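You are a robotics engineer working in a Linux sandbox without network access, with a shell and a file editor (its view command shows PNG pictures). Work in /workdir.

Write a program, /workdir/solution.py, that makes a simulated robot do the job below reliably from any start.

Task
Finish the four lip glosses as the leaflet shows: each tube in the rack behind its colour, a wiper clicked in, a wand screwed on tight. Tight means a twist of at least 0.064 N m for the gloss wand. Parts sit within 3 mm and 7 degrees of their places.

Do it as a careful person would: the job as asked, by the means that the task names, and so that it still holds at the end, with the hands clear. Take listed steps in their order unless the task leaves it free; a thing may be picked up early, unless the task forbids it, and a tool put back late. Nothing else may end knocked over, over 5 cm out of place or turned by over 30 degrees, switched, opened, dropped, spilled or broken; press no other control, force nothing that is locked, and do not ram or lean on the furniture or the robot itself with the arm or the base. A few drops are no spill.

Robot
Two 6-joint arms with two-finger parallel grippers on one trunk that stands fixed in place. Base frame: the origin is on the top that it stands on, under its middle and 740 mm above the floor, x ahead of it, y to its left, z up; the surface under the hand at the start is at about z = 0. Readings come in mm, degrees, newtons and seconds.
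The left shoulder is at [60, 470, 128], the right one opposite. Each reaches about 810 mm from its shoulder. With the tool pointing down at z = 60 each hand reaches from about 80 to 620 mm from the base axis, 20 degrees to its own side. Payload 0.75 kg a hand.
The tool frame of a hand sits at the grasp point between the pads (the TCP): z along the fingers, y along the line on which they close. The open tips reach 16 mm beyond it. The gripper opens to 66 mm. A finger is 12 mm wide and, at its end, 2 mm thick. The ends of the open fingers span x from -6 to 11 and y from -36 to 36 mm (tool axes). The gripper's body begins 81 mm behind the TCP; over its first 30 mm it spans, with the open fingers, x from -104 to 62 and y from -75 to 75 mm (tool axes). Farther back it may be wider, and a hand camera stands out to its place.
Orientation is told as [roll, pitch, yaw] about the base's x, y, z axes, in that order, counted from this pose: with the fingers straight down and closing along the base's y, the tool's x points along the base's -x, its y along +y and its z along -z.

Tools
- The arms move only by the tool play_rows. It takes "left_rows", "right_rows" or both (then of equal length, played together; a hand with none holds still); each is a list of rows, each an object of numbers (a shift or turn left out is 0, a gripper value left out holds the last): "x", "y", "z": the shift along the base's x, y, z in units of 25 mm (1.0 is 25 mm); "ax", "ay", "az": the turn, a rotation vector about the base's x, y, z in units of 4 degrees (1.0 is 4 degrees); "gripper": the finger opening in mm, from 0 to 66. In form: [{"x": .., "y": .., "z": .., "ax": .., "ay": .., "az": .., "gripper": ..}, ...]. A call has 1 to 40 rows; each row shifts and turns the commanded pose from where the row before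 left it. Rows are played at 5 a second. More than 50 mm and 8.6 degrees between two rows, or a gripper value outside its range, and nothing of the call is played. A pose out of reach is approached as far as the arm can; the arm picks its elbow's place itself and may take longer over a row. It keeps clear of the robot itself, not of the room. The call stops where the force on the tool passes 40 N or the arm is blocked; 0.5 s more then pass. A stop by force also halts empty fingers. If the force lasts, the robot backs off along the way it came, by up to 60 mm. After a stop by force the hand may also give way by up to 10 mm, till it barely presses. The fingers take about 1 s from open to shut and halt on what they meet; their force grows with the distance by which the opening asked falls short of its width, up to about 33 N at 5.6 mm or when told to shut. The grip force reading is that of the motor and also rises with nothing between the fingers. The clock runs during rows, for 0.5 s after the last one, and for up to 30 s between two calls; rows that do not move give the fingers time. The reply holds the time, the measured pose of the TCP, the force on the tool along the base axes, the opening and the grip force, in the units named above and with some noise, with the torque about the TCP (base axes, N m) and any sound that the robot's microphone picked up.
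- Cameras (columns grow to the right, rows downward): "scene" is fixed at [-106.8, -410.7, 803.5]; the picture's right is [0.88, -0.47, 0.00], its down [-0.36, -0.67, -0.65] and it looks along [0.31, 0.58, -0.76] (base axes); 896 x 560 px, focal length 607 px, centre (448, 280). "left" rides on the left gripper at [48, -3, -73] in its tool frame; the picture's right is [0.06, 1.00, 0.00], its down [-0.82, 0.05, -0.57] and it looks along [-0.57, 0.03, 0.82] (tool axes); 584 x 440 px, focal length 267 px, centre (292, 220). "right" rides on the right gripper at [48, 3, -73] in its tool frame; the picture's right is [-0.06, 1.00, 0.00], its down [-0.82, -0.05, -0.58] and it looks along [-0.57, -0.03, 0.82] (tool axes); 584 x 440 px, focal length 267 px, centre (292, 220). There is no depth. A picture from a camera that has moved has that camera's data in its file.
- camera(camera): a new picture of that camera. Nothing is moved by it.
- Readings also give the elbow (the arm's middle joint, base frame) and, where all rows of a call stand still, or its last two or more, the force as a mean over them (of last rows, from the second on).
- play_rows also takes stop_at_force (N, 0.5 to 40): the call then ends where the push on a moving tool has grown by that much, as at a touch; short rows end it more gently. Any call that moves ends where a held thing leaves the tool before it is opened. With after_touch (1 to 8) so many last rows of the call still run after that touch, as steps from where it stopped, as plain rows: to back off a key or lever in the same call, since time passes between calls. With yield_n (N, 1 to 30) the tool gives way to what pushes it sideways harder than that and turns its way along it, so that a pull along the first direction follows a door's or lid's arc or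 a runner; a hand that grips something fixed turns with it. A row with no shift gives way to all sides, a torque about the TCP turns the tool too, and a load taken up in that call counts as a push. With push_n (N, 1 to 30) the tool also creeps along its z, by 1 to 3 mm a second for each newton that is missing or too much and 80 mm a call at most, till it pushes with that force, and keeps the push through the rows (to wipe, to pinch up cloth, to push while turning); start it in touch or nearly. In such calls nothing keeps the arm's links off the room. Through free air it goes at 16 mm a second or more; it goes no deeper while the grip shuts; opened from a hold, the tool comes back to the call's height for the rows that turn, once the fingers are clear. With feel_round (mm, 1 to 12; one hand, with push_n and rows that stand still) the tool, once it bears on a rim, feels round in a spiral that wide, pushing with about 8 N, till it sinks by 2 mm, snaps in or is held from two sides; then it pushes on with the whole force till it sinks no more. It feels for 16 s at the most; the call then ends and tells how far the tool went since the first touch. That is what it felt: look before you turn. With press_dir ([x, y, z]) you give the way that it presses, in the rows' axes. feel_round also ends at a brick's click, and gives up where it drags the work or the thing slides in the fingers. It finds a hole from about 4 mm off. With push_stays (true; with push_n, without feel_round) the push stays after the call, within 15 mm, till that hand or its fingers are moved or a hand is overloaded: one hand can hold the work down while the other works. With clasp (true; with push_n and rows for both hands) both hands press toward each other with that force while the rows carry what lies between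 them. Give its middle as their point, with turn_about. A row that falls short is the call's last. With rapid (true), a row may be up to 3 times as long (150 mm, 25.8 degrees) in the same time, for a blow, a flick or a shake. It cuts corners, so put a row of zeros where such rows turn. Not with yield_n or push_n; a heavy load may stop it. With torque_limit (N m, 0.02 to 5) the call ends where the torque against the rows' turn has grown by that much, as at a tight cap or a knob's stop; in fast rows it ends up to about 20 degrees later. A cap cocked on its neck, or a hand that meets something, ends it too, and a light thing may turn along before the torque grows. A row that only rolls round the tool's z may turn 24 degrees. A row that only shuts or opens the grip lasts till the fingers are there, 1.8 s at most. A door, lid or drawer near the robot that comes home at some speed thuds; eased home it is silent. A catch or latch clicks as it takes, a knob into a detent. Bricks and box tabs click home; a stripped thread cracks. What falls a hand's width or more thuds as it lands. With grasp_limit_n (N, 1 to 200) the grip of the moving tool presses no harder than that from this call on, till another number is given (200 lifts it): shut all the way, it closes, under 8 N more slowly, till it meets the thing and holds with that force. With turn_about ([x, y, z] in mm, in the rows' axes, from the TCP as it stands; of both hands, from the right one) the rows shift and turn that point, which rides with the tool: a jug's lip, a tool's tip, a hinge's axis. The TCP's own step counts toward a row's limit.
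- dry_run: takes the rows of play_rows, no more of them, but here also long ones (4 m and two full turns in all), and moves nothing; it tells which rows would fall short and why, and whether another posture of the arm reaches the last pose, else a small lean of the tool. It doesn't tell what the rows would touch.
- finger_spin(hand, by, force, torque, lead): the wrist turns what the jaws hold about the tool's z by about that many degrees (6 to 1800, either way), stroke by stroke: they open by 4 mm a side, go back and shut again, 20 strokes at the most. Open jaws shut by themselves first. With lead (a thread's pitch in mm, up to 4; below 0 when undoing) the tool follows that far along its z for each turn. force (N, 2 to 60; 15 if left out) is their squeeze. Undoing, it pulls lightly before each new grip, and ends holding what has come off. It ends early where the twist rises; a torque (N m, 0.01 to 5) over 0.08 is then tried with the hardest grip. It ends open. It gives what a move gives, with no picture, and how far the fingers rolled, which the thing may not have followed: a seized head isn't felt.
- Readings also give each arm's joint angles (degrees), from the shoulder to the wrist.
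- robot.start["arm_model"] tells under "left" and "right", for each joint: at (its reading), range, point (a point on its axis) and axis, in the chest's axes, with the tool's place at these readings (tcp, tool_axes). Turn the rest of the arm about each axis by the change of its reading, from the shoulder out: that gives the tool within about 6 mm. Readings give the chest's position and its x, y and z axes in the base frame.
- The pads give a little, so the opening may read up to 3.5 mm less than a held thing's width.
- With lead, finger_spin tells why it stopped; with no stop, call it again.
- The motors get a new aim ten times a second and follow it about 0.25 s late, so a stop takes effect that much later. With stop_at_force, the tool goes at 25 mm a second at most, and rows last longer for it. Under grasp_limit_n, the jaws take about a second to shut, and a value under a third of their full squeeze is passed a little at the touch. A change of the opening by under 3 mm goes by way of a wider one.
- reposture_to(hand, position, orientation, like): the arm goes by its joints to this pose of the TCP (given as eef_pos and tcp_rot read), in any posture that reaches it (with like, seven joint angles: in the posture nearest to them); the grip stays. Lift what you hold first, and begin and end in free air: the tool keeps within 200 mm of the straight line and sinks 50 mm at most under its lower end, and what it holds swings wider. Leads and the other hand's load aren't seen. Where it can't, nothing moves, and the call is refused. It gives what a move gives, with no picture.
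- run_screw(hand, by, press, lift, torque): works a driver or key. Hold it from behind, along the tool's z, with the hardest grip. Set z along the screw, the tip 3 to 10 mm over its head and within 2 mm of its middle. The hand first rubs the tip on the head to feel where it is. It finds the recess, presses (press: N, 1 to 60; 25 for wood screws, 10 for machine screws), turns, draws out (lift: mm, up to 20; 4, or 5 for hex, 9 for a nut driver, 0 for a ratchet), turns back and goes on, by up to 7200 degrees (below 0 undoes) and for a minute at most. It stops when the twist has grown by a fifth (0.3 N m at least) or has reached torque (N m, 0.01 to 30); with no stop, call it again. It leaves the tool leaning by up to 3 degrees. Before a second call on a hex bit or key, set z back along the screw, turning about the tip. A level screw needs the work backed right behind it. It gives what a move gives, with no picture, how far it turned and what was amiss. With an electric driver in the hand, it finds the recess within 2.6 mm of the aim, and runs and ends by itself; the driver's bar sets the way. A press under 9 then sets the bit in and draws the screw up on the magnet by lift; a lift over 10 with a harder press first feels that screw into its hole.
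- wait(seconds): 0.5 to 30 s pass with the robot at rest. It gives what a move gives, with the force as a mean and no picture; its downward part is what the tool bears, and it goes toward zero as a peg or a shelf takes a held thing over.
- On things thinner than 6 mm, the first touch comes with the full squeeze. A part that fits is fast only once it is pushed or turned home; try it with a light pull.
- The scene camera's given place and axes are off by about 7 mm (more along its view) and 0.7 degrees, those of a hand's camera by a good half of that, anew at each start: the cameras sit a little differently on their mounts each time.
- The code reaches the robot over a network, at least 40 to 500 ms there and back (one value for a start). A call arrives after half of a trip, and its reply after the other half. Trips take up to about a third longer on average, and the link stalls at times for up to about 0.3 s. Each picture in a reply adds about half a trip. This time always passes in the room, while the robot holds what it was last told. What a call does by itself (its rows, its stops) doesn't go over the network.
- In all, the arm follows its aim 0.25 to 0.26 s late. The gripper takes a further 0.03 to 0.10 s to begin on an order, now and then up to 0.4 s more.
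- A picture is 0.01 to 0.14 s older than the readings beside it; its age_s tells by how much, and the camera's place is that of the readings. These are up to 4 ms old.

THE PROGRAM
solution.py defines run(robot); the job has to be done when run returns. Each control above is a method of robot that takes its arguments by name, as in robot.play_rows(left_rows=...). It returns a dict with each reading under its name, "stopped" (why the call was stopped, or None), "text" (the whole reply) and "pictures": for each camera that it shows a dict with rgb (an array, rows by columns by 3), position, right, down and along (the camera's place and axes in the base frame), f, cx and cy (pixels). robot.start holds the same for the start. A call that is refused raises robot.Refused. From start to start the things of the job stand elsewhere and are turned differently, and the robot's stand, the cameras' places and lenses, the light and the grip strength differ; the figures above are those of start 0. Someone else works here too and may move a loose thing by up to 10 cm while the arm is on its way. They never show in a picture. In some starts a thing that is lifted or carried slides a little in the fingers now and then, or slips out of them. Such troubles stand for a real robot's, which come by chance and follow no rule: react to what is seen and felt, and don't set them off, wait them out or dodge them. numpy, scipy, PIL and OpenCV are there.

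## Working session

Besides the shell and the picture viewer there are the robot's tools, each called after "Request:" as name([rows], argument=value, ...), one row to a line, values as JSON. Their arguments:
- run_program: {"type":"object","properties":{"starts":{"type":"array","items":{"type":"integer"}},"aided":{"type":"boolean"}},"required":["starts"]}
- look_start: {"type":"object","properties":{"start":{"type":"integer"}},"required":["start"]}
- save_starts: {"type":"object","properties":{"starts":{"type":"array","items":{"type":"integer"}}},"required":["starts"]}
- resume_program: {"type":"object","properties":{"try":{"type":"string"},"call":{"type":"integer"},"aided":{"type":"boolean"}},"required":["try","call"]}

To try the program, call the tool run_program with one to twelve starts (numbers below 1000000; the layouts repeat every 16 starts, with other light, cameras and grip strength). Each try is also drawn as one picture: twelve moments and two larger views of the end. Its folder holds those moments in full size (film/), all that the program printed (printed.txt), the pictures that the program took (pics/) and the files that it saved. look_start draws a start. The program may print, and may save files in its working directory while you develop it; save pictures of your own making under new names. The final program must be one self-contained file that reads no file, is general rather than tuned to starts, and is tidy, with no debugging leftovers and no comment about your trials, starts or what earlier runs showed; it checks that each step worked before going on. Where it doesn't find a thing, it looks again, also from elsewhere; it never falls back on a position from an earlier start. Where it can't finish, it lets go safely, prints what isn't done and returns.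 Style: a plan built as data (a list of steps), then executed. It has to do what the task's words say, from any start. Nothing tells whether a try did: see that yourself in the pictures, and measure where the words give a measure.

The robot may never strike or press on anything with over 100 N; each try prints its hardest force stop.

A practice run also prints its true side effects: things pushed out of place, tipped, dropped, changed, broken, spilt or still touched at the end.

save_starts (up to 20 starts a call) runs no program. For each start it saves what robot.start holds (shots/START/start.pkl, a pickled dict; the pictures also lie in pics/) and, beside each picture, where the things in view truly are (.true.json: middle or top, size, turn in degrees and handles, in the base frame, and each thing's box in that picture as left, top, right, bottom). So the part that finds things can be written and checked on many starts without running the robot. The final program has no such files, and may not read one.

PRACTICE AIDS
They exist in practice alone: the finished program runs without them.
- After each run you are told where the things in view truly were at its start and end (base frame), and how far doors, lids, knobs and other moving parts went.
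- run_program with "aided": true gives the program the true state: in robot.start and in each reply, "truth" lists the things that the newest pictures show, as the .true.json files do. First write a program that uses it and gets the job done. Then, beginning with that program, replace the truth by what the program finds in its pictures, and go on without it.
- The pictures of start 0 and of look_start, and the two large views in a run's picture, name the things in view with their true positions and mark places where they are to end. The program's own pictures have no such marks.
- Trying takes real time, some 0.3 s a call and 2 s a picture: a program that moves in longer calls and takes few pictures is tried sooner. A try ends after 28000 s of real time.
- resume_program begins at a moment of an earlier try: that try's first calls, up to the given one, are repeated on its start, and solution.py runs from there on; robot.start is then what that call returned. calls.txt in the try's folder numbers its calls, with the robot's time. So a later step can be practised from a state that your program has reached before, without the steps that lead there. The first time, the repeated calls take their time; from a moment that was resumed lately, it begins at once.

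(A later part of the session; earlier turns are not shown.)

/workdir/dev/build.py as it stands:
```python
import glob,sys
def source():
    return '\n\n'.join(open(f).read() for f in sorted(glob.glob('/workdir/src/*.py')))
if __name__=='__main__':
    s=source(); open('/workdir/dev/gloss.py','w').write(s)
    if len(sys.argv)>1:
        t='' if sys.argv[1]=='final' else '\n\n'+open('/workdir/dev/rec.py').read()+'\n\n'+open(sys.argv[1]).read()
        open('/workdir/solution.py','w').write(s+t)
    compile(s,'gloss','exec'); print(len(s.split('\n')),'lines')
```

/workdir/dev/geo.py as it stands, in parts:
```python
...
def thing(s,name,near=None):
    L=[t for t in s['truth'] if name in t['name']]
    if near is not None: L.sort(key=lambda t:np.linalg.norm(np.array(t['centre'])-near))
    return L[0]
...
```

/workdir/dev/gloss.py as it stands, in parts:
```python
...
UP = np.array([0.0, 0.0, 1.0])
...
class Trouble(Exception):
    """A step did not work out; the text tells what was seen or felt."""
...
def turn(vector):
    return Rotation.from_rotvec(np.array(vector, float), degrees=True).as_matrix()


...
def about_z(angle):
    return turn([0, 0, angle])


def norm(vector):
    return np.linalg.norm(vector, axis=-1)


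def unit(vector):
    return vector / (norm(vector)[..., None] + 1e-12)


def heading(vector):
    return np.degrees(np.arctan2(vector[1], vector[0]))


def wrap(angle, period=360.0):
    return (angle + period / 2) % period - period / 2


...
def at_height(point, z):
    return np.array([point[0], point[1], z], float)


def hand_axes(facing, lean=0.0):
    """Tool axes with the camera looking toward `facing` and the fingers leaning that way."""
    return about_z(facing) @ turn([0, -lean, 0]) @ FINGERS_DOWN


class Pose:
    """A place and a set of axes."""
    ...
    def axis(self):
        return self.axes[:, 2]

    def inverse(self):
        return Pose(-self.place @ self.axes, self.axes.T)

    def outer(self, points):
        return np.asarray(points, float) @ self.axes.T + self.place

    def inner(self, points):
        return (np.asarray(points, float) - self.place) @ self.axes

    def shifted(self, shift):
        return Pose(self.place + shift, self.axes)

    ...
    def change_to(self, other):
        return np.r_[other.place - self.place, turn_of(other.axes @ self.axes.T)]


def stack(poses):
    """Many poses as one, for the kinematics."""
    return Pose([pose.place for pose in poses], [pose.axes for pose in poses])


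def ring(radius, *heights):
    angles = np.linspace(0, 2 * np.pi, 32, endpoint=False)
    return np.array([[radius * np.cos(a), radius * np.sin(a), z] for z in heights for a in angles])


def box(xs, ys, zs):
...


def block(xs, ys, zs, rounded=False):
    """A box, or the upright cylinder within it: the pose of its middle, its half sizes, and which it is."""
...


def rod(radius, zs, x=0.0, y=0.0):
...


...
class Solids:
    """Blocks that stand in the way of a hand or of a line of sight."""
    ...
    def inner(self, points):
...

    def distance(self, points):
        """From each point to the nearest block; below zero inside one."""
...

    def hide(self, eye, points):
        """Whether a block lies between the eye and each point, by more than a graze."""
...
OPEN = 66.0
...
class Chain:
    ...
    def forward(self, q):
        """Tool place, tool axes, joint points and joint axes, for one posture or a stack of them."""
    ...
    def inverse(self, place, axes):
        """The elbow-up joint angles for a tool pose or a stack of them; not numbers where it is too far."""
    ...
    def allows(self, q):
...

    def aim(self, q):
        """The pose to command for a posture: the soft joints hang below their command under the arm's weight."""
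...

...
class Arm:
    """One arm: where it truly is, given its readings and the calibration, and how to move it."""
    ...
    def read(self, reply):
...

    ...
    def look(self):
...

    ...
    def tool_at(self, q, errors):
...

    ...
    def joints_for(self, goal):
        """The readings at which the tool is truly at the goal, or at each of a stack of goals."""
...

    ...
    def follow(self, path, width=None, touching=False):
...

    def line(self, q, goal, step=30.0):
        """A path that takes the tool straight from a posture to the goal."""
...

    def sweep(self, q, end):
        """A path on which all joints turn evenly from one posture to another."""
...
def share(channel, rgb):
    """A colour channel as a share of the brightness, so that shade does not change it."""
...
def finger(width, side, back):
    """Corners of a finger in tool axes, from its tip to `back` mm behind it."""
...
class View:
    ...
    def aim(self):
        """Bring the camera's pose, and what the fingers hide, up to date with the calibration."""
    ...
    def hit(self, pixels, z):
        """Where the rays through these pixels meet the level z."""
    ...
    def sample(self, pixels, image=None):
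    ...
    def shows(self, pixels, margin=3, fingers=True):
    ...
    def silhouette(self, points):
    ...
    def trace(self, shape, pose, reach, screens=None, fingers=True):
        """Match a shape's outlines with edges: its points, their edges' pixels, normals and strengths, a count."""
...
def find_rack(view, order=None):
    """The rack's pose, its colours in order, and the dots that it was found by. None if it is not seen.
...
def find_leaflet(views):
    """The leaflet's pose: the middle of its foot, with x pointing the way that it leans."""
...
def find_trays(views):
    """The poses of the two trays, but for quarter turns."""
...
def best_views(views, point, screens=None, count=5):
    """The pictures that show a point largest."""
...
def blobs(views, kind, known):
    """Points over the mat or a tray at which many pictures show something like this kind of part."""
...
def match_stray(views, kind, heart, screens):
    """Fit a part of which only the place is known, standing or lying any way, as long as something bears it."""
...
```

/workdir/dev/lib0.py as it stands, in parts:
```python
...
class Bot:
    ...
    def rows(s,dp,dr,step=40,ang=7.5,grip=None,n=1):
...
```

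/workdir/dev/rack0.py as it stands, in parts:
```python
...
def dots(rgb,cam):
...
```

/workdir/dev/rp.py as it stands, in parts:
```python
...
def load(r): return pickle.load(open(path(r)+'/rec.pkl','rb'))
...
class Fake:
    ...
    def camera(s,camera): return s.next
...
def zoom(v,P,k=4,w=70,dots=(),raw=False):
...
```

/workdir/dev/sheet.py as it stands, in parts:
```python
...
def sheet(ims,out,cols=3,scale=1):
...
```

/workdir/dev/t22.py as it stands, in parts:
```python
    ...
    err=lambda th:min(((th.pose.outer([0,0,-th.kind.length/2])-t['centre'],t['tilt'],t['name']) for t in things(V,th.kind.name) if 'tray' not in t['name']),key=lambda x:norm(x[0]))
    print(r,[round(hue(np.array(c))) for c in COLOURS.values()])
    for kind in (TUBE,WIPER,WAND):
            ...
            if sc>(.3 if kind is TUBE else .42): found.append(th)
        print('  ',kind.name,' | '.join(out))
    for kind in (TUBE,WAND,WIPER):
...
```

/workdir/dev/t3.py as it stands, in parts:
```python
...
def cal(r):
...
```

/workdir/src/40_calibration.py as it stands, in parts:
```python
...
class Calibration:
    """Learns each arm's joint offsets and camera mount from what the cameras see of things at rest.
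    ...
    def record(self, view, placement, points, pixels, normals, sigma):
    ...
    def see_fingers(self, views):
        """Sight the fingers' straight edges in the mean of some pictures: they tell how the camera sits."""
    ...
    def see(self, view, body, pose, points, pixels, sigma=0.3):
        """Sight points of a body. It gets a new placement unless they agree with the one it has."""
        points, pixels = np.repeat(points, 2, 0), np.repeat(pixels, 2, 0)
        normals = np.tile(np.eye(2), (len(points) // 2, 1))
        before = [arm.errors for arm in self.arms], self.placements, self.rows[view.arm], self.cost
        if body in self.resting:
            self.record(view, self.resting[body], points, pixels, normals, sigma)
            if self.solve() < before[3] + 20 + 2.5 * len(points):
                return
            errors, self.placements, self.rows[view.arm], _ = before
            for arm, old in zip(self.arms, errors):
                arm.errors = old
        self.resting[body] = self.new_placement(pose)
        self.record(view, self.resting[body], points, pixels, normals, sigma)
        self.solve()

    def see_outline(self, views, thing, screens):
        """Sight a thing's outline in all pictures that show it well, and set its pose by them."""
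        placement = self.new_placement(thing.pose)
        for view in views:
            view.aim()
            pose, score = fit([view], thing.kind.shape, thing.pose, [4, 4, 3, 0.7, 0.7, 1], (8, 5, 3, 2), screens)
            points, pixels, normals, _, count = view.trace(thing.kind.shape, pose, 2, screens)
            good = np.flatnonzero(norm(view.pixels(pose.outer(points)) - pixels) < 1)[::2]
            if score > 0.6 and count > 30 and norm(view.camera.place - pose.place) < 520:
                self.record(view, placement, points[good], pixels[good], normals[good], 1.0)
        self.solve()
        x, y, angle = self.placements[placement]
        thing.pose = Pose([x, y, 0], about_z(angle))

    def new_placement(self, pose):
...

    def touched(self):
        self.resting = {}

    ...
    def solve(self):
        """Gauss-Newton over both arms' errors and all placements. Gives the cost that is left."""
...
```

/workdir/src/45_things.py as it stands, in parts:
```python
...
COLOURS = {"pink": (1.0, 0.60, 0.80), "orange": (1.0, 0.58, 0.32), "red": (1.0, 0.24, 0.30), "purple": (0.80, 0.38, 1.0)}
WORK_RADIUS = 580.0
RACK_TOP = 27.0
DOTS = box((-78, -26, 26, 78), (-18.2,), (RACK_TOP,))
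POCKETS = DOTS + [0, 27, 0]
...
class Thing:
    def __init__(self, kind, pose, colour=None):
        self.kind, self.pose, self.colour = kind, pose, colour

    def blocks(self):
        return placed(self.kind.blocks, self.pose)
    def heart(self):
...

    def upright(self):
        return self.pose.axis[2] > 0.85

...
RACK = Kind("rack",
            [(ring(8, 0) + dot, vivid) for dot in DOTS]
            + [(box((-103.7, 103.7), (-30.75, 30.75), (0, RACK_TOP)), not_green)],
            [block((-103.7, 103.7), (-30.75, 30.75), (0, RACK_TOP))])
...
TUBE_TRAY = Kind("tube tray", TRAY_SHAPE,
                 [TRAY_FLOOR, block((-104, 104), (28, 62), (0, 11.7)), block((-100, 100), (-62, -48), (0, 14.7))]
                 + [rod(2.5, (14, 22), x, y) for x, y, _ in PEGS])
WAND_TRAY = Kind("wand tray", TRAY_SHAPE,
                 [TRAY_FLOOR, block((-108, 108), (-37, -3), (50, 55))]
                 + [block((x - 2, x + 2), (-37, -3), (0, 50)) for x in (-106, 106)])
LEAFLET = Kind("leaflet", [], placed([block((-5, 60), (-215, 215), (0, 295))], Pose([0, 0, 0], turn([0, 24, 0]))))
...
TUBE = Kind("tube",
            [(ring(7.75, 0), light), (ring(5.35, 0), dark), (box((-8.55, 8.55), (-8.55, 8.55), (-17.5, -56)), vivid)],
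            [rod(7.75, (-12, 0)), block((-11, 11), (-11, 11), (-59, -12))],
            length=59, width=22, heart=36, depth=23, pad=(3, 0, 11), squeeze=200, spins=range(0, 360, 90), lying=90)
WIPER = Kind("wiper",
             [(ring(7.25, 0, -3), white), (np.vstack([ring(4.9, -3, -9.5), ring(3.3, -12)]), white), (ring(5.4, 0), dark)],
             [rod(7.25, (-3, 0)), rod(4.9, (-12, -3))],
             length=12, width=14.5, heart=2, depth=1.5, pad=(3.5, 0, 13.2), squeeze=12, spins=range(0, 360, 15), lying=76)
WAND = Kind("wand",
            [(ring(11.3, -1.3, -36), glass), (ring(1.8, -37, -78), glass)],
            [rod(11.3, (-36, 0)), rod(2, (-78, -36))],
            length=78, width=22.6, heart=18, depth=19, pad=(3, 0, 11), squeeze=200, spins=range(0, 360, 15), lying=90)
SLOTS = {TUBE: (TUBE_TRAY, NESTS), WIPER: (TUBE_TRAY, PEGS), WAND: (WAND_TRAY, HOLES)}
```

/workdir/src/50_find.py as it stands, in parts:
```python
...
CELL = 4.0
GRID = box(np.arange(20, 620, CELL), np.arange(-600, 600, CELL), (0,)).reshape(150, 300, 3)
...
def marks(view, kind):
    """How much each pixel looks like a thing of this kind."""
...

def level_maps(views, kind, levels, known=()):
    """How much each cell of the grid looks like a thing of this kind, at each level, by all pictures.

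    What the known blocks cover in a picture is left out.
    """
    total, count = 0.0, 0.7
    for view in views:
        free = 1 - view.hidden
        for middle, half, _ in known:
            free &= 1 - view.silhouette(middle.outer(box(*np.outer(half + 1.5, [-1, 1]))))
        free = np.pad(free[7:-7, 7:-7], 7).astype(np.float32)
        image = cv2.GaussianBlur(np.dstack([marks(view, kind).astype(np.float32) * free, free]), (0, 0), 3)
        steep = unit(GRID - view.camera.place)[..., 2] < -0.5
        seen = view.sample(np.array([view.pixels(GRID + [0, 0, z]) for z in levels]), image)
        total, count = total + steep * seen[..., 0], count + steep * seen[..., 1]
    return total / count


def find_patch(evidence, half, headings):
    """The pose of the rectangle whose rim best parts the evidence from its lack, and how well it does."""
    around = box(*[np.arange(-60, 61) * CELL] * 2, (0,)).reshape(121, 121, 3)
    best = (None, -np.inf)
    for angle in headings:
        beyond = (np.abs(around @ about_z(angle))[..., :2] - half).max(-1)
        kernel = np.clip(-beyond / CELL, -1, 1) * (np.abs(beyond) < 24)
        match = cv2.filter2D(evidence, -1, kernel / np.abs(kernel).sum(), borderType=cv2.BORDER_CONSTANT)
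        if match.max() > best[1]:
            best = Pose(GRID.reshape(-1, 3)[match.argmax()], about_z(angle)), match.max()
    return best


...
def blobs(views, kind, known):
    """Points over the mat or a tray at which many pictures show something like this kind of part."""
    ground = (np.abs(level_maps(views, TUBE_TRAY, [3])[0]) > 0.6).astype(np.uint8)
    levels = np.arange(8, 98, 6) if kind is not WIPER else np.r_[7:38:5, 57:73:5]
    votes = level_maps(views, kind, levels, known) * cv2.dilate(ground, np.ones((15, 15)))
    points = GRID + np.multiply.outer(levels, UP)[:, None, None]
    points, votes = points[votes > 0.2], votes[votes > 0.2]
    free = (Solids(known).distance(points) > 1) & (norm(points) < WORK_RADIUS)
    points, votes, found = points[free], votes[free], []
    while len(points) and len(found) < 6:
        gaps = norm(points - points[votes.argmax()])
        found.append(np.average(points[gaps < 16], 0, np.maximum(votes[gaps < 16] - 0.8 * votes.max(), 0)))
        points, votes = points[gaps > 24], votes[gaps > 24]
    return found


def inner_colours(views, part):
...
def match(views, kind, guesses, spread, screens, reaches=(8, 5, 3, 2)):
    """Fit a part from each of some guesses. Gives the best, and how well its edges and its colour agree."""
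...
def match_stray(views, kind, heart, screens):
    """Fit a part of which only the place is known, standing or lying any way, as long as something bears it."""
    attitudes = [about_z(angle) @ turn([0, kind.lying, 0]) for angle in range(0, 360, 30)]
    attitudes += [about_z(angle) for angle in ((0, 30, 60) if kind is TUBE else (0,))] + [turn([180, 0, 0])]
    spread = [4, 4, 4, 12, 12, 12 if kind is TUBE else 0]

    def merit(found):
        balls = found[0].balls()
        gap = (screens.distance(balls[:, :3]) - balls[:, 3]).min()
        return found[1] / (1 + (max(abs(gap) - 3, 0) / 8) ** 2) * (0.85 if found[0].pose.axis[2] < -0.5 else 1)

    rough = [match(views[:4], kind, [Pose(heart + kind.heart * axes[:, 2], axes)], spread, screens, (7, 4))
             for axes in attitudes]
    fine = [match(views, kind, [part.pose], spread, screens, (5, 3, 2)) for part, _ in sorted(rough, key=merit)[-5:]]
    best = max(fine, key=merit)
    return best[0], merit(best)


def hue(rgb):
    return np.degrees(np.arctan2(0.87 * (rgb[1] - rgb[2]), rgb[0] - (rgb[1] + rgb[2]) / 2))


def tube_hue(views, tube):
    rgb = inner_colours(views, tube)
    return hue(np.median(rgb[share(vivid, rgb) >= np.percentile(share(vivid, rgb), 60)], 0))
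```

```bash
cd /workdir; python - <<'E'
s=open('src/50_find.py').read()
a=s.index('def level_maps('); b=s.index('def find_patch(')
s=s[:a]+'''def level_maps(views, kind, levels, known=(), ground=None):
    """How much each cell of the grid looks like a thing of this kind, at each level, by all pictures.

    What the known blocks cover in a picture is left out, and so is all that lies off the ground's cells.
    """
    total, count = 0.0, 0.7
    for view in views:
        free = np.pad(1 - view.hidden[7:-7, 7:-7], 7).astype(np.float32)
        for middle, half, _ in known:
            free *= 1 - view.silhouette(middle.outer(box(*np.outer(half + 1.5, [-1, 1]))))
        if ground is not None:
            pixels = np.indices(free.shape[::-1]).T
            free *= view.sample((view.hit(pixels, 0) - GRID[0, 0])[..., 1::-1] / CELL, ground)
        image = cv2.GaussianBlur(np.dstack([marks(view, kind).astype(np.float32) * free, free]), (0, 0), 3)
        steep = unit(GRID - view.camera.place)[..., 2] < -0.5
        seen = view.sample(np.array([view.pixels(GRID + [0, 0, z]) for z in levels]), image)
        total, count = total + steep * seen[..., 0], count + steep * seen[..., 1]
    return total / count


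'''+s[b:]
s=s.replace('''    ground = (np.abs(level_maps(views, TUBE_TRAY, [3])[0]) > 0.6).astype(np.uint8)
''','''    ground = cv2.medianBlur((np.abs(level_maps(views, TUBE_TRAY, [3])[0]) > 0.5).astype(np.uint8), 3)
    ground = cv2.morphologyEx(ground, cv2.MORPH_CLOSE, np.ones((21, 21)))
''').replace("level_maps(views, kind, levels, known) * cv2.dilate(ground, np.ones((15, 15)))","level_maps(views, kind, levels, known, ground) * ground")
s=s.replace('''    best = max(fine, key=merit)
''','''    pose = max(fine, key=merit)[0].pose
    slides = [pose @ Pose(UP * kind.length * step) for step in (-0.18, -0.09, 0, 0.09, 0.18)]
    best = max((match(views, kind, [slid], spread, screens, (5, 3, 2)) for slid in slides), key=merit)
''')
a=s.index('def hue('); b=s.index('def tube_hue')
s=s[:a]+'''def tube_hue(views, tube):
    rgb = inner_colours(views, tube)
    r, g, b = np.median(rgb[share(vivid, rgb) >= np.percentile(share(vivid, rgb), 60)], 0)
    return np.degrees(np.arctan2(0.87 * (g - b), r - (g + b) / 2))
'''
open('src/50_find.py','w').write(s)
s=open('src/45_things.py').read()
s=s.replace("WORK_RADIUS =",'TUBE_HUES = {"pink": -19, "orange": 12, "red": -1, "purple": -77}\nWORK_RADIUS =')
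open('src/45_things.py','w').write(s)
s=open('dev/t22.py').read()
s=s.replace("print(r,[round(hue(np.array(c))) for c in COLOURS.values()])","print(r)")
s=s.replace("            print('     ',kind.name","            if sc<.3 and norm(e[0])>30: continue\n            print('     ',kind.name")
open('dev/t22.py','w').write(s)
E
cd dev; python build.py; python t22.py 0 1 2 4 > /tmp/o1 & python t22.py 7 11 12 14 > /tmp/o2; wait; cat /tmp/o1 /tmp/o2 | grep -v "^   [wt]"; cat > a.py <<'E'
from t3 import *
A,V,rack=cal('012_start4'); c=np.array([294,-84,17.]); ims=[]
for v in V:
    if v.shows(v.pixels(c)[None],15)[0] and norm(v.camera.place-c)<420: ims.append(lab(zoom(v,c,2,70),f'{v.i} {v.tag}'))
sheet(ims[:12],'/tmp/s.png',6)
E
python a.py
```

```text
963 lines
tube 4 wiper 17 wand 17 0
      wand [ 246. -261.   13.] 0.82 tilt 91 (array([-9.5, -2. , -2.2]), 92) close 3 0.69 tilt 87 az 174 [ 238.9 -257.2   17.2]
      wand [ 231. -257.   28.] 0.82 tilt 91 (array([-9.5, -2. , -2.1]), 92) close 3 0.69 tilt 87 az 174 [ 238.9 -257.2   17.2]
      wand [270. -29.  67.] 0.84 tilt 4 (array([-6. , -1.4, -0.2]), 3) close 3 0.82 tilt 4 az -84 [264.3 -30.   60.2]
      wand [270. -24.  44.] 0.28 tilt 102 (array([  8.4, -19.3,   8.1]), 3) close 2 0.28 tilt 174 az 163 [266.8 -30.1  51.9]
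      wand [ 252. -256.   33.] 0.42 tilt 77 (array([-8.2,  2.7,  6.8]), 92) close 4 0.25 tilt 80 az 157 [ 242.6 -251.3   26.4]
1
      wand [148. -28.  12.] 0.77 tilt 93 (array([ 0.6, -0.7, -1.6]), 90) close 2 0.80 tilt 86 az -176 [138.9 -30.8  12.2]
      wand [129. -35.  13.] 0.78 tilt 93 (array([ 0.6, -0.7, -1.6]), 90) close 2 0.80 tilt 86 az -176 [138.9 -30.8  12.2]
      wand [140. -17.  36.] 0.30 tilt 93 (array([ 2.2, 11. , 22.1]), 90) close 2 0.27 tilt 78 az -60 [133.5 -13.   42. ]
      wiper [183. 251.  15.] 0.81 tilt 4 (array([ 5.3, -0.7, -0.8]), 0) close 6 0.86 tilt 1 az -68 [178.7 252.7  15. ]
      wiper [294. 243.   8.] 0.42 tilt 78  
      wiper [199. 416.  12.] 0.67 tilt 72 (array([ 6.3,  0.4, -1. ]), 72) close 4 0.72 tilt 71 az 174 [195.  414.3  13.8]
      wiper [285. 216.  20.] 0.40 tilt 114  
      wiper [176. 238.  32.] 0.56 tilt 87 (array([5.6, 1.1, 8.4]), 0) close 5 0.86 tilt 1 az -71 [178.6 252.7  15. ]
2
      wand [ 254. -362.   63.] 0.84 tilt 7 (array([-5.1, -1.4, -0. ]), 7) 
      wand [ 253. -363.   88.] 0.84 tilt 7 (array([-5.1, -1.4, -0. ]), 7) 
      wand [ 249. -342.   75.] 0.19 tilt 25 (array([-4. , 19.8,  3.4]), 7) 
      wand [ 256. -365.   37.] 0.85 tilt 7 (array([-5.3, -1.3, -0.2]), 7) 
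4
      wand [302. -80.  15.] 0.74 tilt 89 (array([-0.1,  2.3, -2.8]), 90) close 3 0.83 tilt 90 az 32 [312.7 -69.9  16. ]
      wand [321. -64.  16.] 0.74 tilt 89 (array([ 0.1,  2.4, -2.8]), 90) close 3 0.83 tilt 90 az 32 [312.7 -69.9  16. ]
      wand [307. -66.  36.] 0.36 tilt 87 (array([-3.6,  7.1, 21.1]), 90) close 4 0.30 tilt 83 az -1 [312.1 -60.4  22.6]
      wand [292. -64.  20.] 0.35 tilt 81 (array([-9.9, 20. , -5.2]), 90) close 3 0.71 tilt 82 az 30 [313.5 -69.   14.4]
tube 4 wiper 17 wand 17 7
      wand [ 241. -241.   14.] 0.86 tilt 91 (array([-2.1,  0.7, -2. ]), 90) close 5 0.84 tilt 89 az 177 [ 232. -240.   16.]
      wand [ 220. -239.   14.] 0.86 tilt 91 (array([-2.2,  0.7, -2. ]), 90) close 4 0.88 tilt 90 az 177 [ 231.8 -239.9   15.8]
      wiper [237. 413.  16.] 0.83 tilt 72 (array([ 2.6,  4.2, -2.9]), 78) close 4 0.69 tilt 81 az 93 [237.6 415.8  11.1]
      wiper [355. 201.   9.] 0.36 tilt 165  
      wiper [341. 187.  22.] 0.33 tilt 106  
      wiper [256. 223.   7.] 0.60 tilt 117 (array([0.6, 3.4, 2.9]), 0) close 2 0.73 tilt 2 az 110 [255.  223.9  24. ]
11
      wand [ 203. -378.   14.] 0.58 tilt 89 (array([ 1.5,  0. , -2.9]), 91) close 3 0.82 tilt 88 az -169 [ 203.4 -380.9   13.1]
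      wand [ 210. -363.   30.] 0.51 tilt 74 (array([-0. ,  7.3,  7.4]), 91) close 3 0.24 tilt 79 az -162 [ 189.9 -373.3   21.4]
      wiper [232. 361.  13.] 0.84 tilt 3 (array([ 1.1,  0.6, -0.3]), 0) close 4 0.86 tilt 3 az -138 [227.2 359.8  14.6]
      wiper [353. 165.   9.] 0.44 tilt 66  
      wiper [257. 174.   9.] 0.52 tilt 96 (array([  2.9, -11.4,  -8.8]), 0) close 2 0.57 tilt 87 az -89 [254.7 173.1  17.6]
      wiper [348. 143.  21.] 0.34 tilt 54  
12
      wiper [317. 162.  10.] 0.43 tilt 109  
      wiper [230. 281.  12.] 0.71 tilt 171 (array([-2.1,  1.6,  8.4]), 11) close 6 0.86 tilt 12 az 4 [230.3 282.   15.8]
      wiper [387. 270.   7.] 0.64 tilt 75  
      wiper [382. 342.   9.] 0.68 tilt 68  
      wiper [391. 212.   8.] 0.51 tilt 58  
14
      wand [ 277. -366.   65.] 0.77 tilt 8 (array([ 2.2, -1. , -0.8]), 11) close 4 0.73 tilt 11 az 87 [ 276.7 -367.3   58.4]
      wand [ 279. -371.   40.] 0.48 tilt 169  
```

View /tmp/s.png

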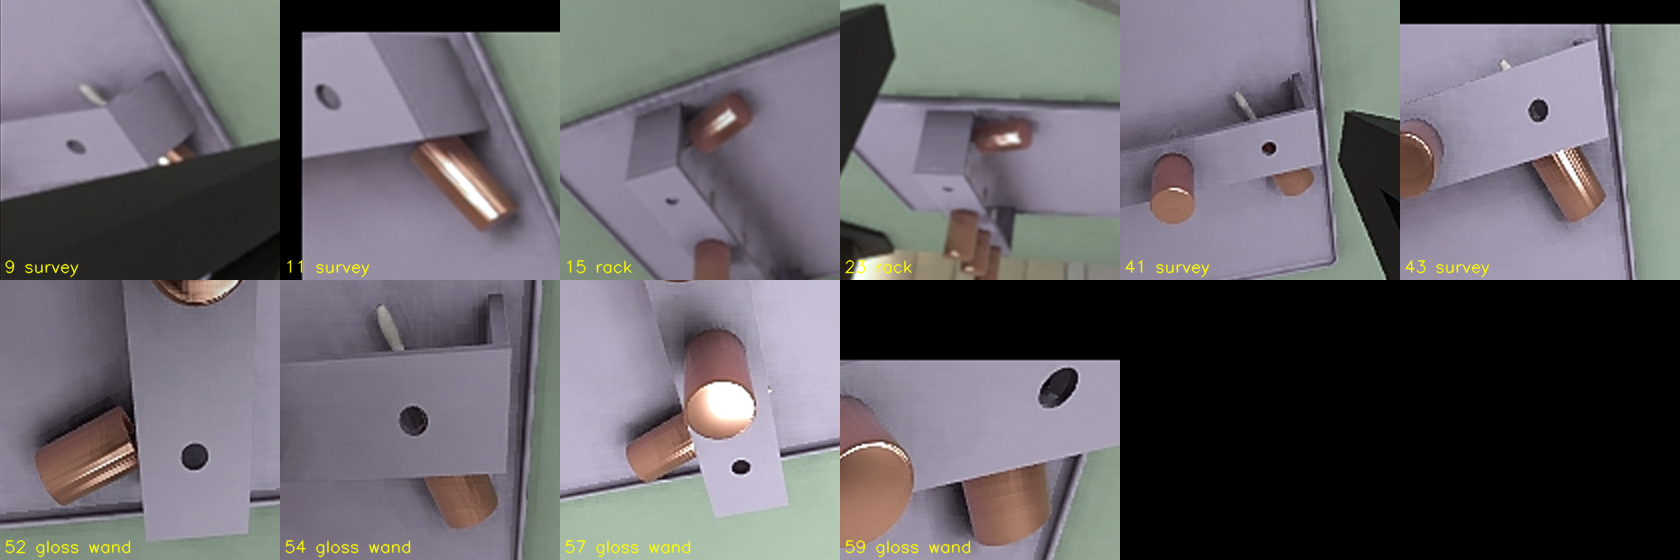

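```bash
cd /workdir; cat > src/60_room.py <<'E'
# ---------------------------------------------------------------- room for the hands

CLEAR = 112.0      # between jobs, a hand and its load stay above this height
ROOM = [block((-400, 1200), (-900, 900), (-100, 0)), rod(28, (0, 600)), rod(55, (0, 50))]
ROOM += [rod(radius, (0, top), 60, y) for radius, top in ((110, 25), (65, 110)) for y in (-470, 470)]
HAND_BODY = [((-45, 20), (-72, 72), (-78, -50)), ((-100, 58), (-71, 71), (-136, -85)), ((30, 68), (-20, 20), (-96, -66))]


def hand_balls(width, load=None):
    """Balls (x, y, z, radius) in the tool's axes that cover the hand and its load."""
    balls = [load.balls()] if load else []
    for back, side in itertools.product((0, 4, 8, 13, 19, 26, 34, 43, 54, 66), (1, -1)):
        corners = finger(width, side, back)[4:]
        points = np.vstack([corners, (corners[0::2] + corners[1::2]) / 2])
        balls.append(np.c_[points, np.full(6, 0.3 + 0.04 * back)])
    for spans in HAND_BODY:
        points = box(*(np.linspace(low, high, int((high - low) / 26) + 2) for low, high in spans))
        points = points[np.any((points == np.min(spans, 1)) | (points == np.max(spans, 1)), 1)]
        balls.append(np.c_[points, np.full(len(points), 8)])
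    return np.vstack(balls)


def clearance(arm, q, balls, solids):
    """How far the hand and the forearm stay from the solids, for each of a stack of postures."""
    place, axes = arm.tool_at(q, arm.errors)
    points = place[..., None, :] + balls[:, :3] @ np.swapaxes(axes, -1, -2)
    elbow, _, wrist, flange = np.moveaxis(arm.chain.forward(q)[2][..., 2:, :], -2, 0)
    limb = np.stack([(wrist + flange) / 2] + [wrist + part * (elbow - wrist) for part in (0, 0.2, 0.4)], -2)
    return np.minimum((solids.distance(points) - balls[:, 3]).min(-1), solids.distance(limb).min(-1) - 45)


def strain(arm, q):
    """How awkward each posture is: twisted, stretched or near a joint's end. Infinite if it is out of range."""
    margins = np.nan_to_num(np.minimum(q - arm.chain.limits[:, 0], arm.chain.limits[:, 1] - q)).clip(0)
    cost = np.abs(q[..., 3]) / 70 + np.abs(q[..., 5]) / 300 + 3 * np.exp(-margins / 7).sum(-1)
    return np.where(arm.chain.allows(q), cost + 3 * np.exp((24 - q[..., 2]) / 12), np.inf)


def raised(pose, balls, height=CLEAR):
    """The tool's pose straight above this one at which all of the balls clear the height."""
    return pose.shifted(UP * max(0, height - (pose.outer(balls[:, :3])[:, 2] - balls[:, 3]).min()))


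def in_sight(arm, tools, points, width, solids):
    """What share of the points the camera has in plain sight, from each of a stack of tool poses."""
    mount = arm.mount()
    local = (points - tools.place[:, None]) @ tools.axes
    seen, rays = mount.inner(local), local - mount.place
    shown = np.all(np.abs(seen[..., :2]) < seen[..., 2:] * [1.0, 0.75], -1)
    at_tips = mount.place + rays * (16 - mount.place[2]) / np.maximum(rays[..., 2:], 1)
    shown &= (at_tips[..., 0] > 11) | (np.abs(at_tips[..., 1]) < width / 2 - 2)
    if arm.load:
        shown &= ~Solids(arm.load.blocks()).hide(mount.place, local)
    eyes = tools.place + tools.axes @ mount.place
    return (shown & ~solids.hide(eyes[:, None], points + 0 * eyes[:, None])).mean(-1)


def poses_around(arm, point, height):
    """Tool poses on a level from which the camera looks at a point, from all sides."""
    poses = []
    for facing, lean in itertools.product(range(0, 360, 30), (-20, -5, 10, 25)):
        axes = hand_axes(facing, lean)
        eye, ray = axes @ arm.mount().place, axes @ turn([0, -12, 0]) @ UP
        poses.append(Pose(point + ray * (height + eye[2] - point[2]) / ray[2] - eye, axes))
    return poses


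def poses_beside(pose, steps):
    """Tool poses that are shifted a little from this one, on the level."""
    across = about_z(heading(pose.axes[:, 1]))
    return [pose.shifted(across @ shift) for shift in box(steps, steps, (0,))]


def way_out(part, solids):
    """The shifts by which a part is drawn clear of what lies over it, before it is lifted."""
    if part.upright():
        return [0 * UP]
    balls, best = part.balls(), (-np.inf, None)
    for draw in (0, 15, 30, 45, 60):
        shifts = [0 * UP, 4 * UP, 4 * UP + draw * unit(part.pose.axis * [1, 1, 0])] if draw else [0 * UP]
        path = np.vstack([np.linspace(a, b, 25) for a, b in zip(shifts, shifts[1:] + [shifts[-1] + 75 * UP])])
        gaps = (solids.distance(balls[:, :3] + path[:, None]) - balls[:, 3]).min(-1)
        merit = min(gaps.min() - min(gaps[0], 0), 0) + 0.2 * min(gaps[-18:].min(), 6) - draw / 100
        if merit > best[0]:
            best = merit, shifts
    return best[1]


def hold_of(kind, lean):
    """A part's pose in the tool's axes when the fingers take it at this lean to its axis."""
    axes = hand_axes(0, lean)
    return Pose(-kind.depth * UP - axes @ kind.pad, axes).inverse()


def best_spin(arm, thing, hold, shifts, opening, solids):
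    """Of the ways to turn a grasp round a part's axis, the cost and the spin of the best.

    The open hand must be free where it holds the part, along the shifts, and from there straight up.
    """
    balls, carried = hand_balls(opening), hand_balls(opening, Thing(thing.kind, hold))
    tools = {spin: thing.pose @ Pose(0 * UP, about_z(spin)) @ hold.inverse() for spin in thing.kind.spins}
    tools = {spin: tool for spin, tool in tools.items() if tool.axis[2] < -0.2}
    if not tools:
        return np.inf, None
    shifts = shifts + [shifts[-1] + UP * rise for rise in (8, 20, 40)]
    q = np.array([arm.joints_for(stack([tool.shifted(shift) for shift in shifts] + [raised(tool.shifted(shifts[-1]), carried)]))
                  for tool in tools.values()])
    costs = strain(arm, q).max(1) + np.where(np.ptp(q, axis=1).max(1) < 70, 0, np.inf)
    for i in np.flatnonzero(np.isfinite(costs)):
        gap = clearance(arm, q[i], balls, solids).min()
        costs[i] += 16 / (gap + 2) if gap > 0 else 8 + 8 * gap ** 2 - 4 * gap if gap > -2.5 else np.inf
    return costs.min(), list(tools)[costs.argmin()]
E
cat > src/70_bench.py <<'E'
# ---------------------------------------------------------------- the bench

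PARK = (240, 440, 280)
SURVEY = [(260, 370, -90), (340, 320, -90), (360, 170, 45), (300, 170, 90), (260, 270, 0), (180, 270, -90)]
SEAT_TOPS = {TUBE: 64.0, WIPER: 68.5, WAND: 96.0}


class Bench:
    """What stands where, as the hands' cameras have seen it, and how the hands get about."""

    def __init__(self, robot):
        self.arms = [Arm(robot, "left"), Arm(robot, "right")]
        self.calibration = Calibration(self.arms)
        self.order = None       # the colours of the rack's dots
        self.fixtures = {}      # by kind: rack, trays, leaflet
        self.loose = []         # parts that are still to be used
        self.mounted = {}       # by kind and colour: parts in the rack
        self.clicked = set()
        self.turned = dict.fromkeys(COLOURS, 0.0)
        self.parked = set()

    def blocks(self, *without):
        things = [*self.fixtures.values(), *self.loose, *self.mounted.values()]
        return [each for thing in things if thing not in without for each in thing.blocks()]

    def solids(self, *without):
        return Solids(ROOM + self.blocks(*without))

    def nearest_arm(self, point):
        return min(self.arms, key=lambda arm: norm(point - arm.shoulder))

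    def seat(self, kind, colour):
        """A part as it will stand in the rack: a tube in its pocket, a wiper or a wand on that tube."""
        pose = self.fixtures[RACK].pose @ Pose(at_height(POCKETS[self.order.index(colour)], SEAT_TOPS[kind]))
        return Thing(kind, pose, colour)

    def column(self, colour):
        return [part for part in self.mounted.values() if part.colour == colour]

    def set_rack(self, pose):
        rack = self.fixtures.setdefault(RACK, Thing(RACK, pose))
        for part in self.mounted.values():
            part.pose = pose @ rack.pose.inverse() @ part.pose
        rack.pose = pose

    # ------------------------------------------------------------ getting about

    def travel(self, arm, goal, width=None):
        """Take a hand up, across and down to the goal, with the other one parked."""
        for other in self.arms:
            if other is not arm:
                self.park(other)
        self.parked.discard(arm)
        self.move(arm, goal, width)

    def park(self, arm):
        if arm not in self.parked:
            self.move(arm, Pose(np.multiply(PARK, [1, arm.side, 1]), hand_axes(0)), OPEN)
            self.parked.add(arm)

    def move(self, arm, goal, width):
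        width = None if arm.load else width
        balls, solids = hand_balls(max(arm.width, width or 0), arm.load), self.solids()
        start, end = raised(arm.pose(), balls), raised(goal, balls)
        if start.place[2] > arm.pose().place[2] + 10:
            rise = arm.line(arm.q, start)
            arm.follow(rise[np.isfinite(rise).all(1)])
        last = arm.joints_for(end)
        if not np.isfinite(last).all():
            raise Trouble(f"the {arm.name} arm does not reach {goal.place.round()}")
        middle = arm.pose((arm.q + last) / 2)
        inward = unit((arm.shoulder - middle.place) * [1, 1, 0])
        vias = [arm.joints_for(middle.shifted(UP * up + inward * back))
                for up, back in ((30, 0), (60, 30), (30, 80), (110, 80), (60, 160), (110, -40))]
        paths = [arm.sweep(arm.q, last)] + [np.vstack([arm.sweep(arm.q, via), arm.sweep(via, last)])
                                            for via in vias if arm.chain.allows(via)]
        best = (-np.inf, None)
        for path in paths:
            gaps = clearance(arm, path, balls, solids)
            spare = gaps.min() - min(14, gaps[0] - 2, gaps[-1] - 2)
            best = max(best, (spare, path), key=lambda each: each[0])
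            if spare >= 0:
                break
        if best[0] < -8:
            raise Trouble(f"the {arm.name} hand has no free way to {goal.place.round()}")
        path = best[1]
        if end.place[2] > goal.place[2] + 1:
            path = np.vstack([path, last, last, arm.line(last, goal, 20)])
        arm.follow(path, width)

    def vantage(self, arm, poses, points, width, without=(), earlier=(), bias=0.0):
        """Of these tool poses, the free one that shows the points best and is least like the earlier views."""
        tools, solids = stack(poses), self.solids(*without)
        q = arm.joints_for(tools)
        costs = strain(arm, q) / 2 + bias + 8 * (1 - in_sight(arm, tools, points, width, solids))
        rays = unit(tools.place + tools.axes @ arm.mount().place - points.mean(0))
        for view in earlier:
            apart = norm(rays - unit(view.camera.place - points.mean(0)))
            costs += np.nan_to_num(4 * np.exp(-apart / 0.35) + 2 * np.exp(-np.abs(q[:, 5] - view.q[5]) / 50))
        for i in np.argsort(costs)[:np.isfinite(costs).sum()]:
            if clearance(arm, q[i], hand_balls(width, arm.load), self.solids()) > 8:
                return poses[i]
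        raise Trouble(f"the {arm.name} camera has no free view of {points.mean(0).round()}")

    def look_round(self, arm, points, count, without=(), height=CLEAR + 22):
        """Pictures of some points from different sides."""
        views = []
        for _ in range(count):
            poses = poses_around(arm, points.mean(0), height)
            if LEAFLET not in self.fixtures:
                poses = [pose for pose in poses if pose.place[0] < 400]
            detour = np.nan_to_num(np.abs(arm.joints_for(stack(poses)) - arm.q).max(1)) / 200
            self.travel(arm, self.vantage(arm, poses, points, OPEN, without, views, detour), OPEN)
            views.append(arm.look())
        return views

    # ------------------------------------------------------------ finding everything

    def survey(self, shift=0.0):
        """Look over the whole bench with both hands, and find all that the job still needs."""
        self.calibration.touched()
        views = []
        for arm in self.arms:
            for x, y, facing in SURVEY:
                self.travel(arm, Pose([x + shift, arm.side * (y + shift), 270], hand_axes(arm.side * facing, -25)), OPEN)
                views.append(arm.look())
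            if not len(self.calibration.rows[arm]):
                self.calibration.see_fingers(views[-len(SURVEY):])
        views += self.survey_rack(views)
        self.survey_trays(views)
        self.loose = []
        for kind in SLOTS:
            self.survey_slots(views, kind)
        for kind in (TUBE, WAND, WIPER):
            self.survey_strays(views, kind)
        self.name_colours(views)

    def survey_rack(self, views):
        """Find the rack and calibrate by its dots. Gives the pictures that were taken for that."""
        for view in views:
            view.aim()
        if not self.order:
            orders = [found[1] for found in map(find_rack, views) if found]
            if not orders:
                raise Trouble("no picture shows the rack with its four colours")
            self.order = max(orders, key=orders.count)
        if not sum(map(self.sight_rack, views)):
            raise Trouble("no picture shows the rack")
        closer = []
        for arm in self.arms[::-1] if LEAFLET not in self.fixtures else []:
            closer += self.look_round(arm, self.fixtures[RACK].pose.outer(DOTS), 4, height=190)
        for view in closer:
            self.sight_rack(view)
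        return closer

    def sight_rack(self, view):
        view.aim()
        found = find_rack(view, self.order)
        if found:
            self.set_rack(self.calibration.see(view, RACK, found[0], *found[2:]))
        return bool(found)

    def survey_trays(self, views):
        for view in views:
            view.aim()
        poses = find_trays(views)
        if TUBE_TRAY in self.fixtures:
            options = [(kind, pose @ Pose(0 * UP, about_z(90 * i))) for kind in (TUBE_TRAY, WAND_TRAY) for pose in poses for i in range(4)]
            merits = [-norm(self.fixtures[kind].pose.change_to(pose)) for kind, pose in options]
        else:
            options = [(kind, pose @ Pose(0 * UP, about_z(90 * i))) for kind in (TUBE_TRAY, WAND_TRAY) for pose in poses for i in range(4)]
            merits = [sum(self.match_slot(views, part, pose @ Pose(slot), None)[1] ** 2
                          for part, (tray, slots) in SLOTS.items() if tray is kind for slot in slots) for kind, pose in options]
        merits = np.reshape(merits, (2, 2, 4))
        first = int(np.trace(merits.max(2)) < np.trace(merits.max(2)[::-1]))
        for i, j in enumerate((first, 1 - first)):
            kind, pose = options[8 * i + 4 * j + merits[i, j].argmax()]
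            self.fixtures[kind] = Thing(kind, pose)
        for kind in (TUBE_TRAY, WAND_TRAY):
            tray = self.fixtures[kind]
            screens = Solids(self.fixtures[RACK].blocks() + self.fixtures[WAND_TRAY].blocks()[1:])
            self.calibration.see_outline(views, tray, screens)
        self.set_rack(self.calibration.pose_of(RACK))
        for kind in (TUBE_TRAY, WAND_TRAY):
            self.fixtures[kind].pose = self.calibration.pose_of(kind)
        for view in views:
            view.aim()
        self.fixtures[LEAFLET] = Thing(LEAFLET, find_leaflet(views))

    def match_slot(self, views, kind, pose, screens):
        return match(best_views(views, pose.place), kind, [pose], [2.5, 2.5, 1, 0, 0, 0], screens, (6, 4, 2))

    def lacking(self, kind):
        return len(COLOURS) - sum(part.kind is kind for part in [*self.loose, *self.mounted.values()])

    def survey_slots(self, views, kind):
        tray, slots = SLOTS[kind]
        found = [self.match_slot(views, kind, self.fixtures[tray].pose @ Pose(slot), self.solids()) for slot in slots]
        for part, score in sorted(found, key=lambda each: -each[1]):
            if score > kind.sure - 0.1 and self.lacking(kind):
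                self.loose.append(part)

    def survey_strays(self, views, kind):
        """Find the parts that are not in their trays' slots, and make sure of each from close by."""
        if not self.lacking(kind):
            return
        known = self.blocks(self.fixtures[TUBE_TRAY], self.fixtures[WAND_TRAY]) + self.fixtures[WAND_TRAY].blocks()[1:]
        found = [match_stray(best_views(views, point), kind, point, self.solids()) for point in blobs(views, kind, known)]
        for part, score in sorted(found, key=lambda each: -each[1]):
            if not self.lacking(kind) or score < 0.3:
                return
            if any(norm(part.heart() - other.heart()) < 0.8 * kind.width for other in self.loose):
                continue
            closer = self.look_round(self.nearest_arm(part.heart()), part.landmarks(), 3)
            part, score = match_stray(closer, kind, part.heart(), self.solids())
            rival = match_stray(closer, WAND, part.heart(), self.solids())[1] if kind is TUBE else 0
            if score > max(kind.sure, rival):
                part.stray = True
                self.loose.append(part)

    def name_colours(self, views):
        tubes = [part for part in self.loose if part.kind is TUBE]
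        hues = [tube_hue(best_views(views, tube.heart()), tube) for tube in tubes]
        wanted = [colour for colour in COLOURS if (TUBE, colour) not in self.mounted]
        best = min(itertools.permutations(wanted, len(tubes)),
                   key=lambda colours: sum(wrap(hue - TUBE_HUES[colour]) ** 2 for hue, colour in zip(hues, colours)))
        for tube, colour in zip(tubes, best):
            tube.colour = colour
E
python - <<'E'
s=open('/workdir/src/40_calibration.py').read()
s=s.replace('''agree with the one it has."""''','''agree with the one it has."""''')
s=s.replace('''            if self.solve() < before[3] + 20 + 2.5 * len(points):
                return
''','''            if self.solve() < before[3] + 20 + 2.5 * len(points):
                return self.pose_of(body)
''')
s=s.replace('''        self.resting[body] = self.new_placement(pose)
        self.record(view, self.resting[body], points, pixels, normals, sigma)
        self.solve()
''','''        self.record(view, self.place(body, pose), points, pixels, normals, sigma)
        self.solve()
        return self.pose_of(body)
''')
s=s.replace('''show it well, and set its pose by them."""
        placement = self.new_placement(thing.pose)''','''show it well."""
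        placement = self.place(thing.kind, thing.pose)''')
a=s.index('        x, y, angle = self.placements[placement]\n'); b=s.index('    def touched')
s=s[:a]+'''
    def place(self, body, pose):
        self.resting[body] = len(self.placements)
        self.placements = np.vstack([self.placements, [*pose.place[:2], heading(pose.axes[:, 0])]])
        return self.resting[body]

    def pose_of(self, body):
        x, y, angle = self.placements[self.resting[body]]
        return Pose([x, y, 0], about_z(angle))

'''+s[b:]
open('/workdir/src/40_calibration.py','w').write(s)
s=open('/workdir/src/45_things.py').read()
s=s.replace('''        self.kind, self.pose, self.colour = kind, pose, colour
''','''        self.kind, self.pose, self.colour = kind, pose, colour
        self.stray = False
''')
s=s.replace('''    def upright(self):''','''    def landmarks(self):
        """Points that a good picture of a part shows."""
        return self.pose.outer(ring(self.kind.width / 3, *np.linspace(0, -0.5 * self.kind.length, 3))[::8])

    def upright(self):''')
s=s.replace("lying=90)\nWIPER","lying=90, sure=0.4)\nWIPER").replace("lying=76)","lying=76, sure=0.53)").replace("lying=90)\nSLOTS","lying=90, sure=0.5)\nSLOTS")
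open('/workdir/src/45_things.py','w').write(s)
E
cd dev; python build.py
```

```text
1315 lines
```

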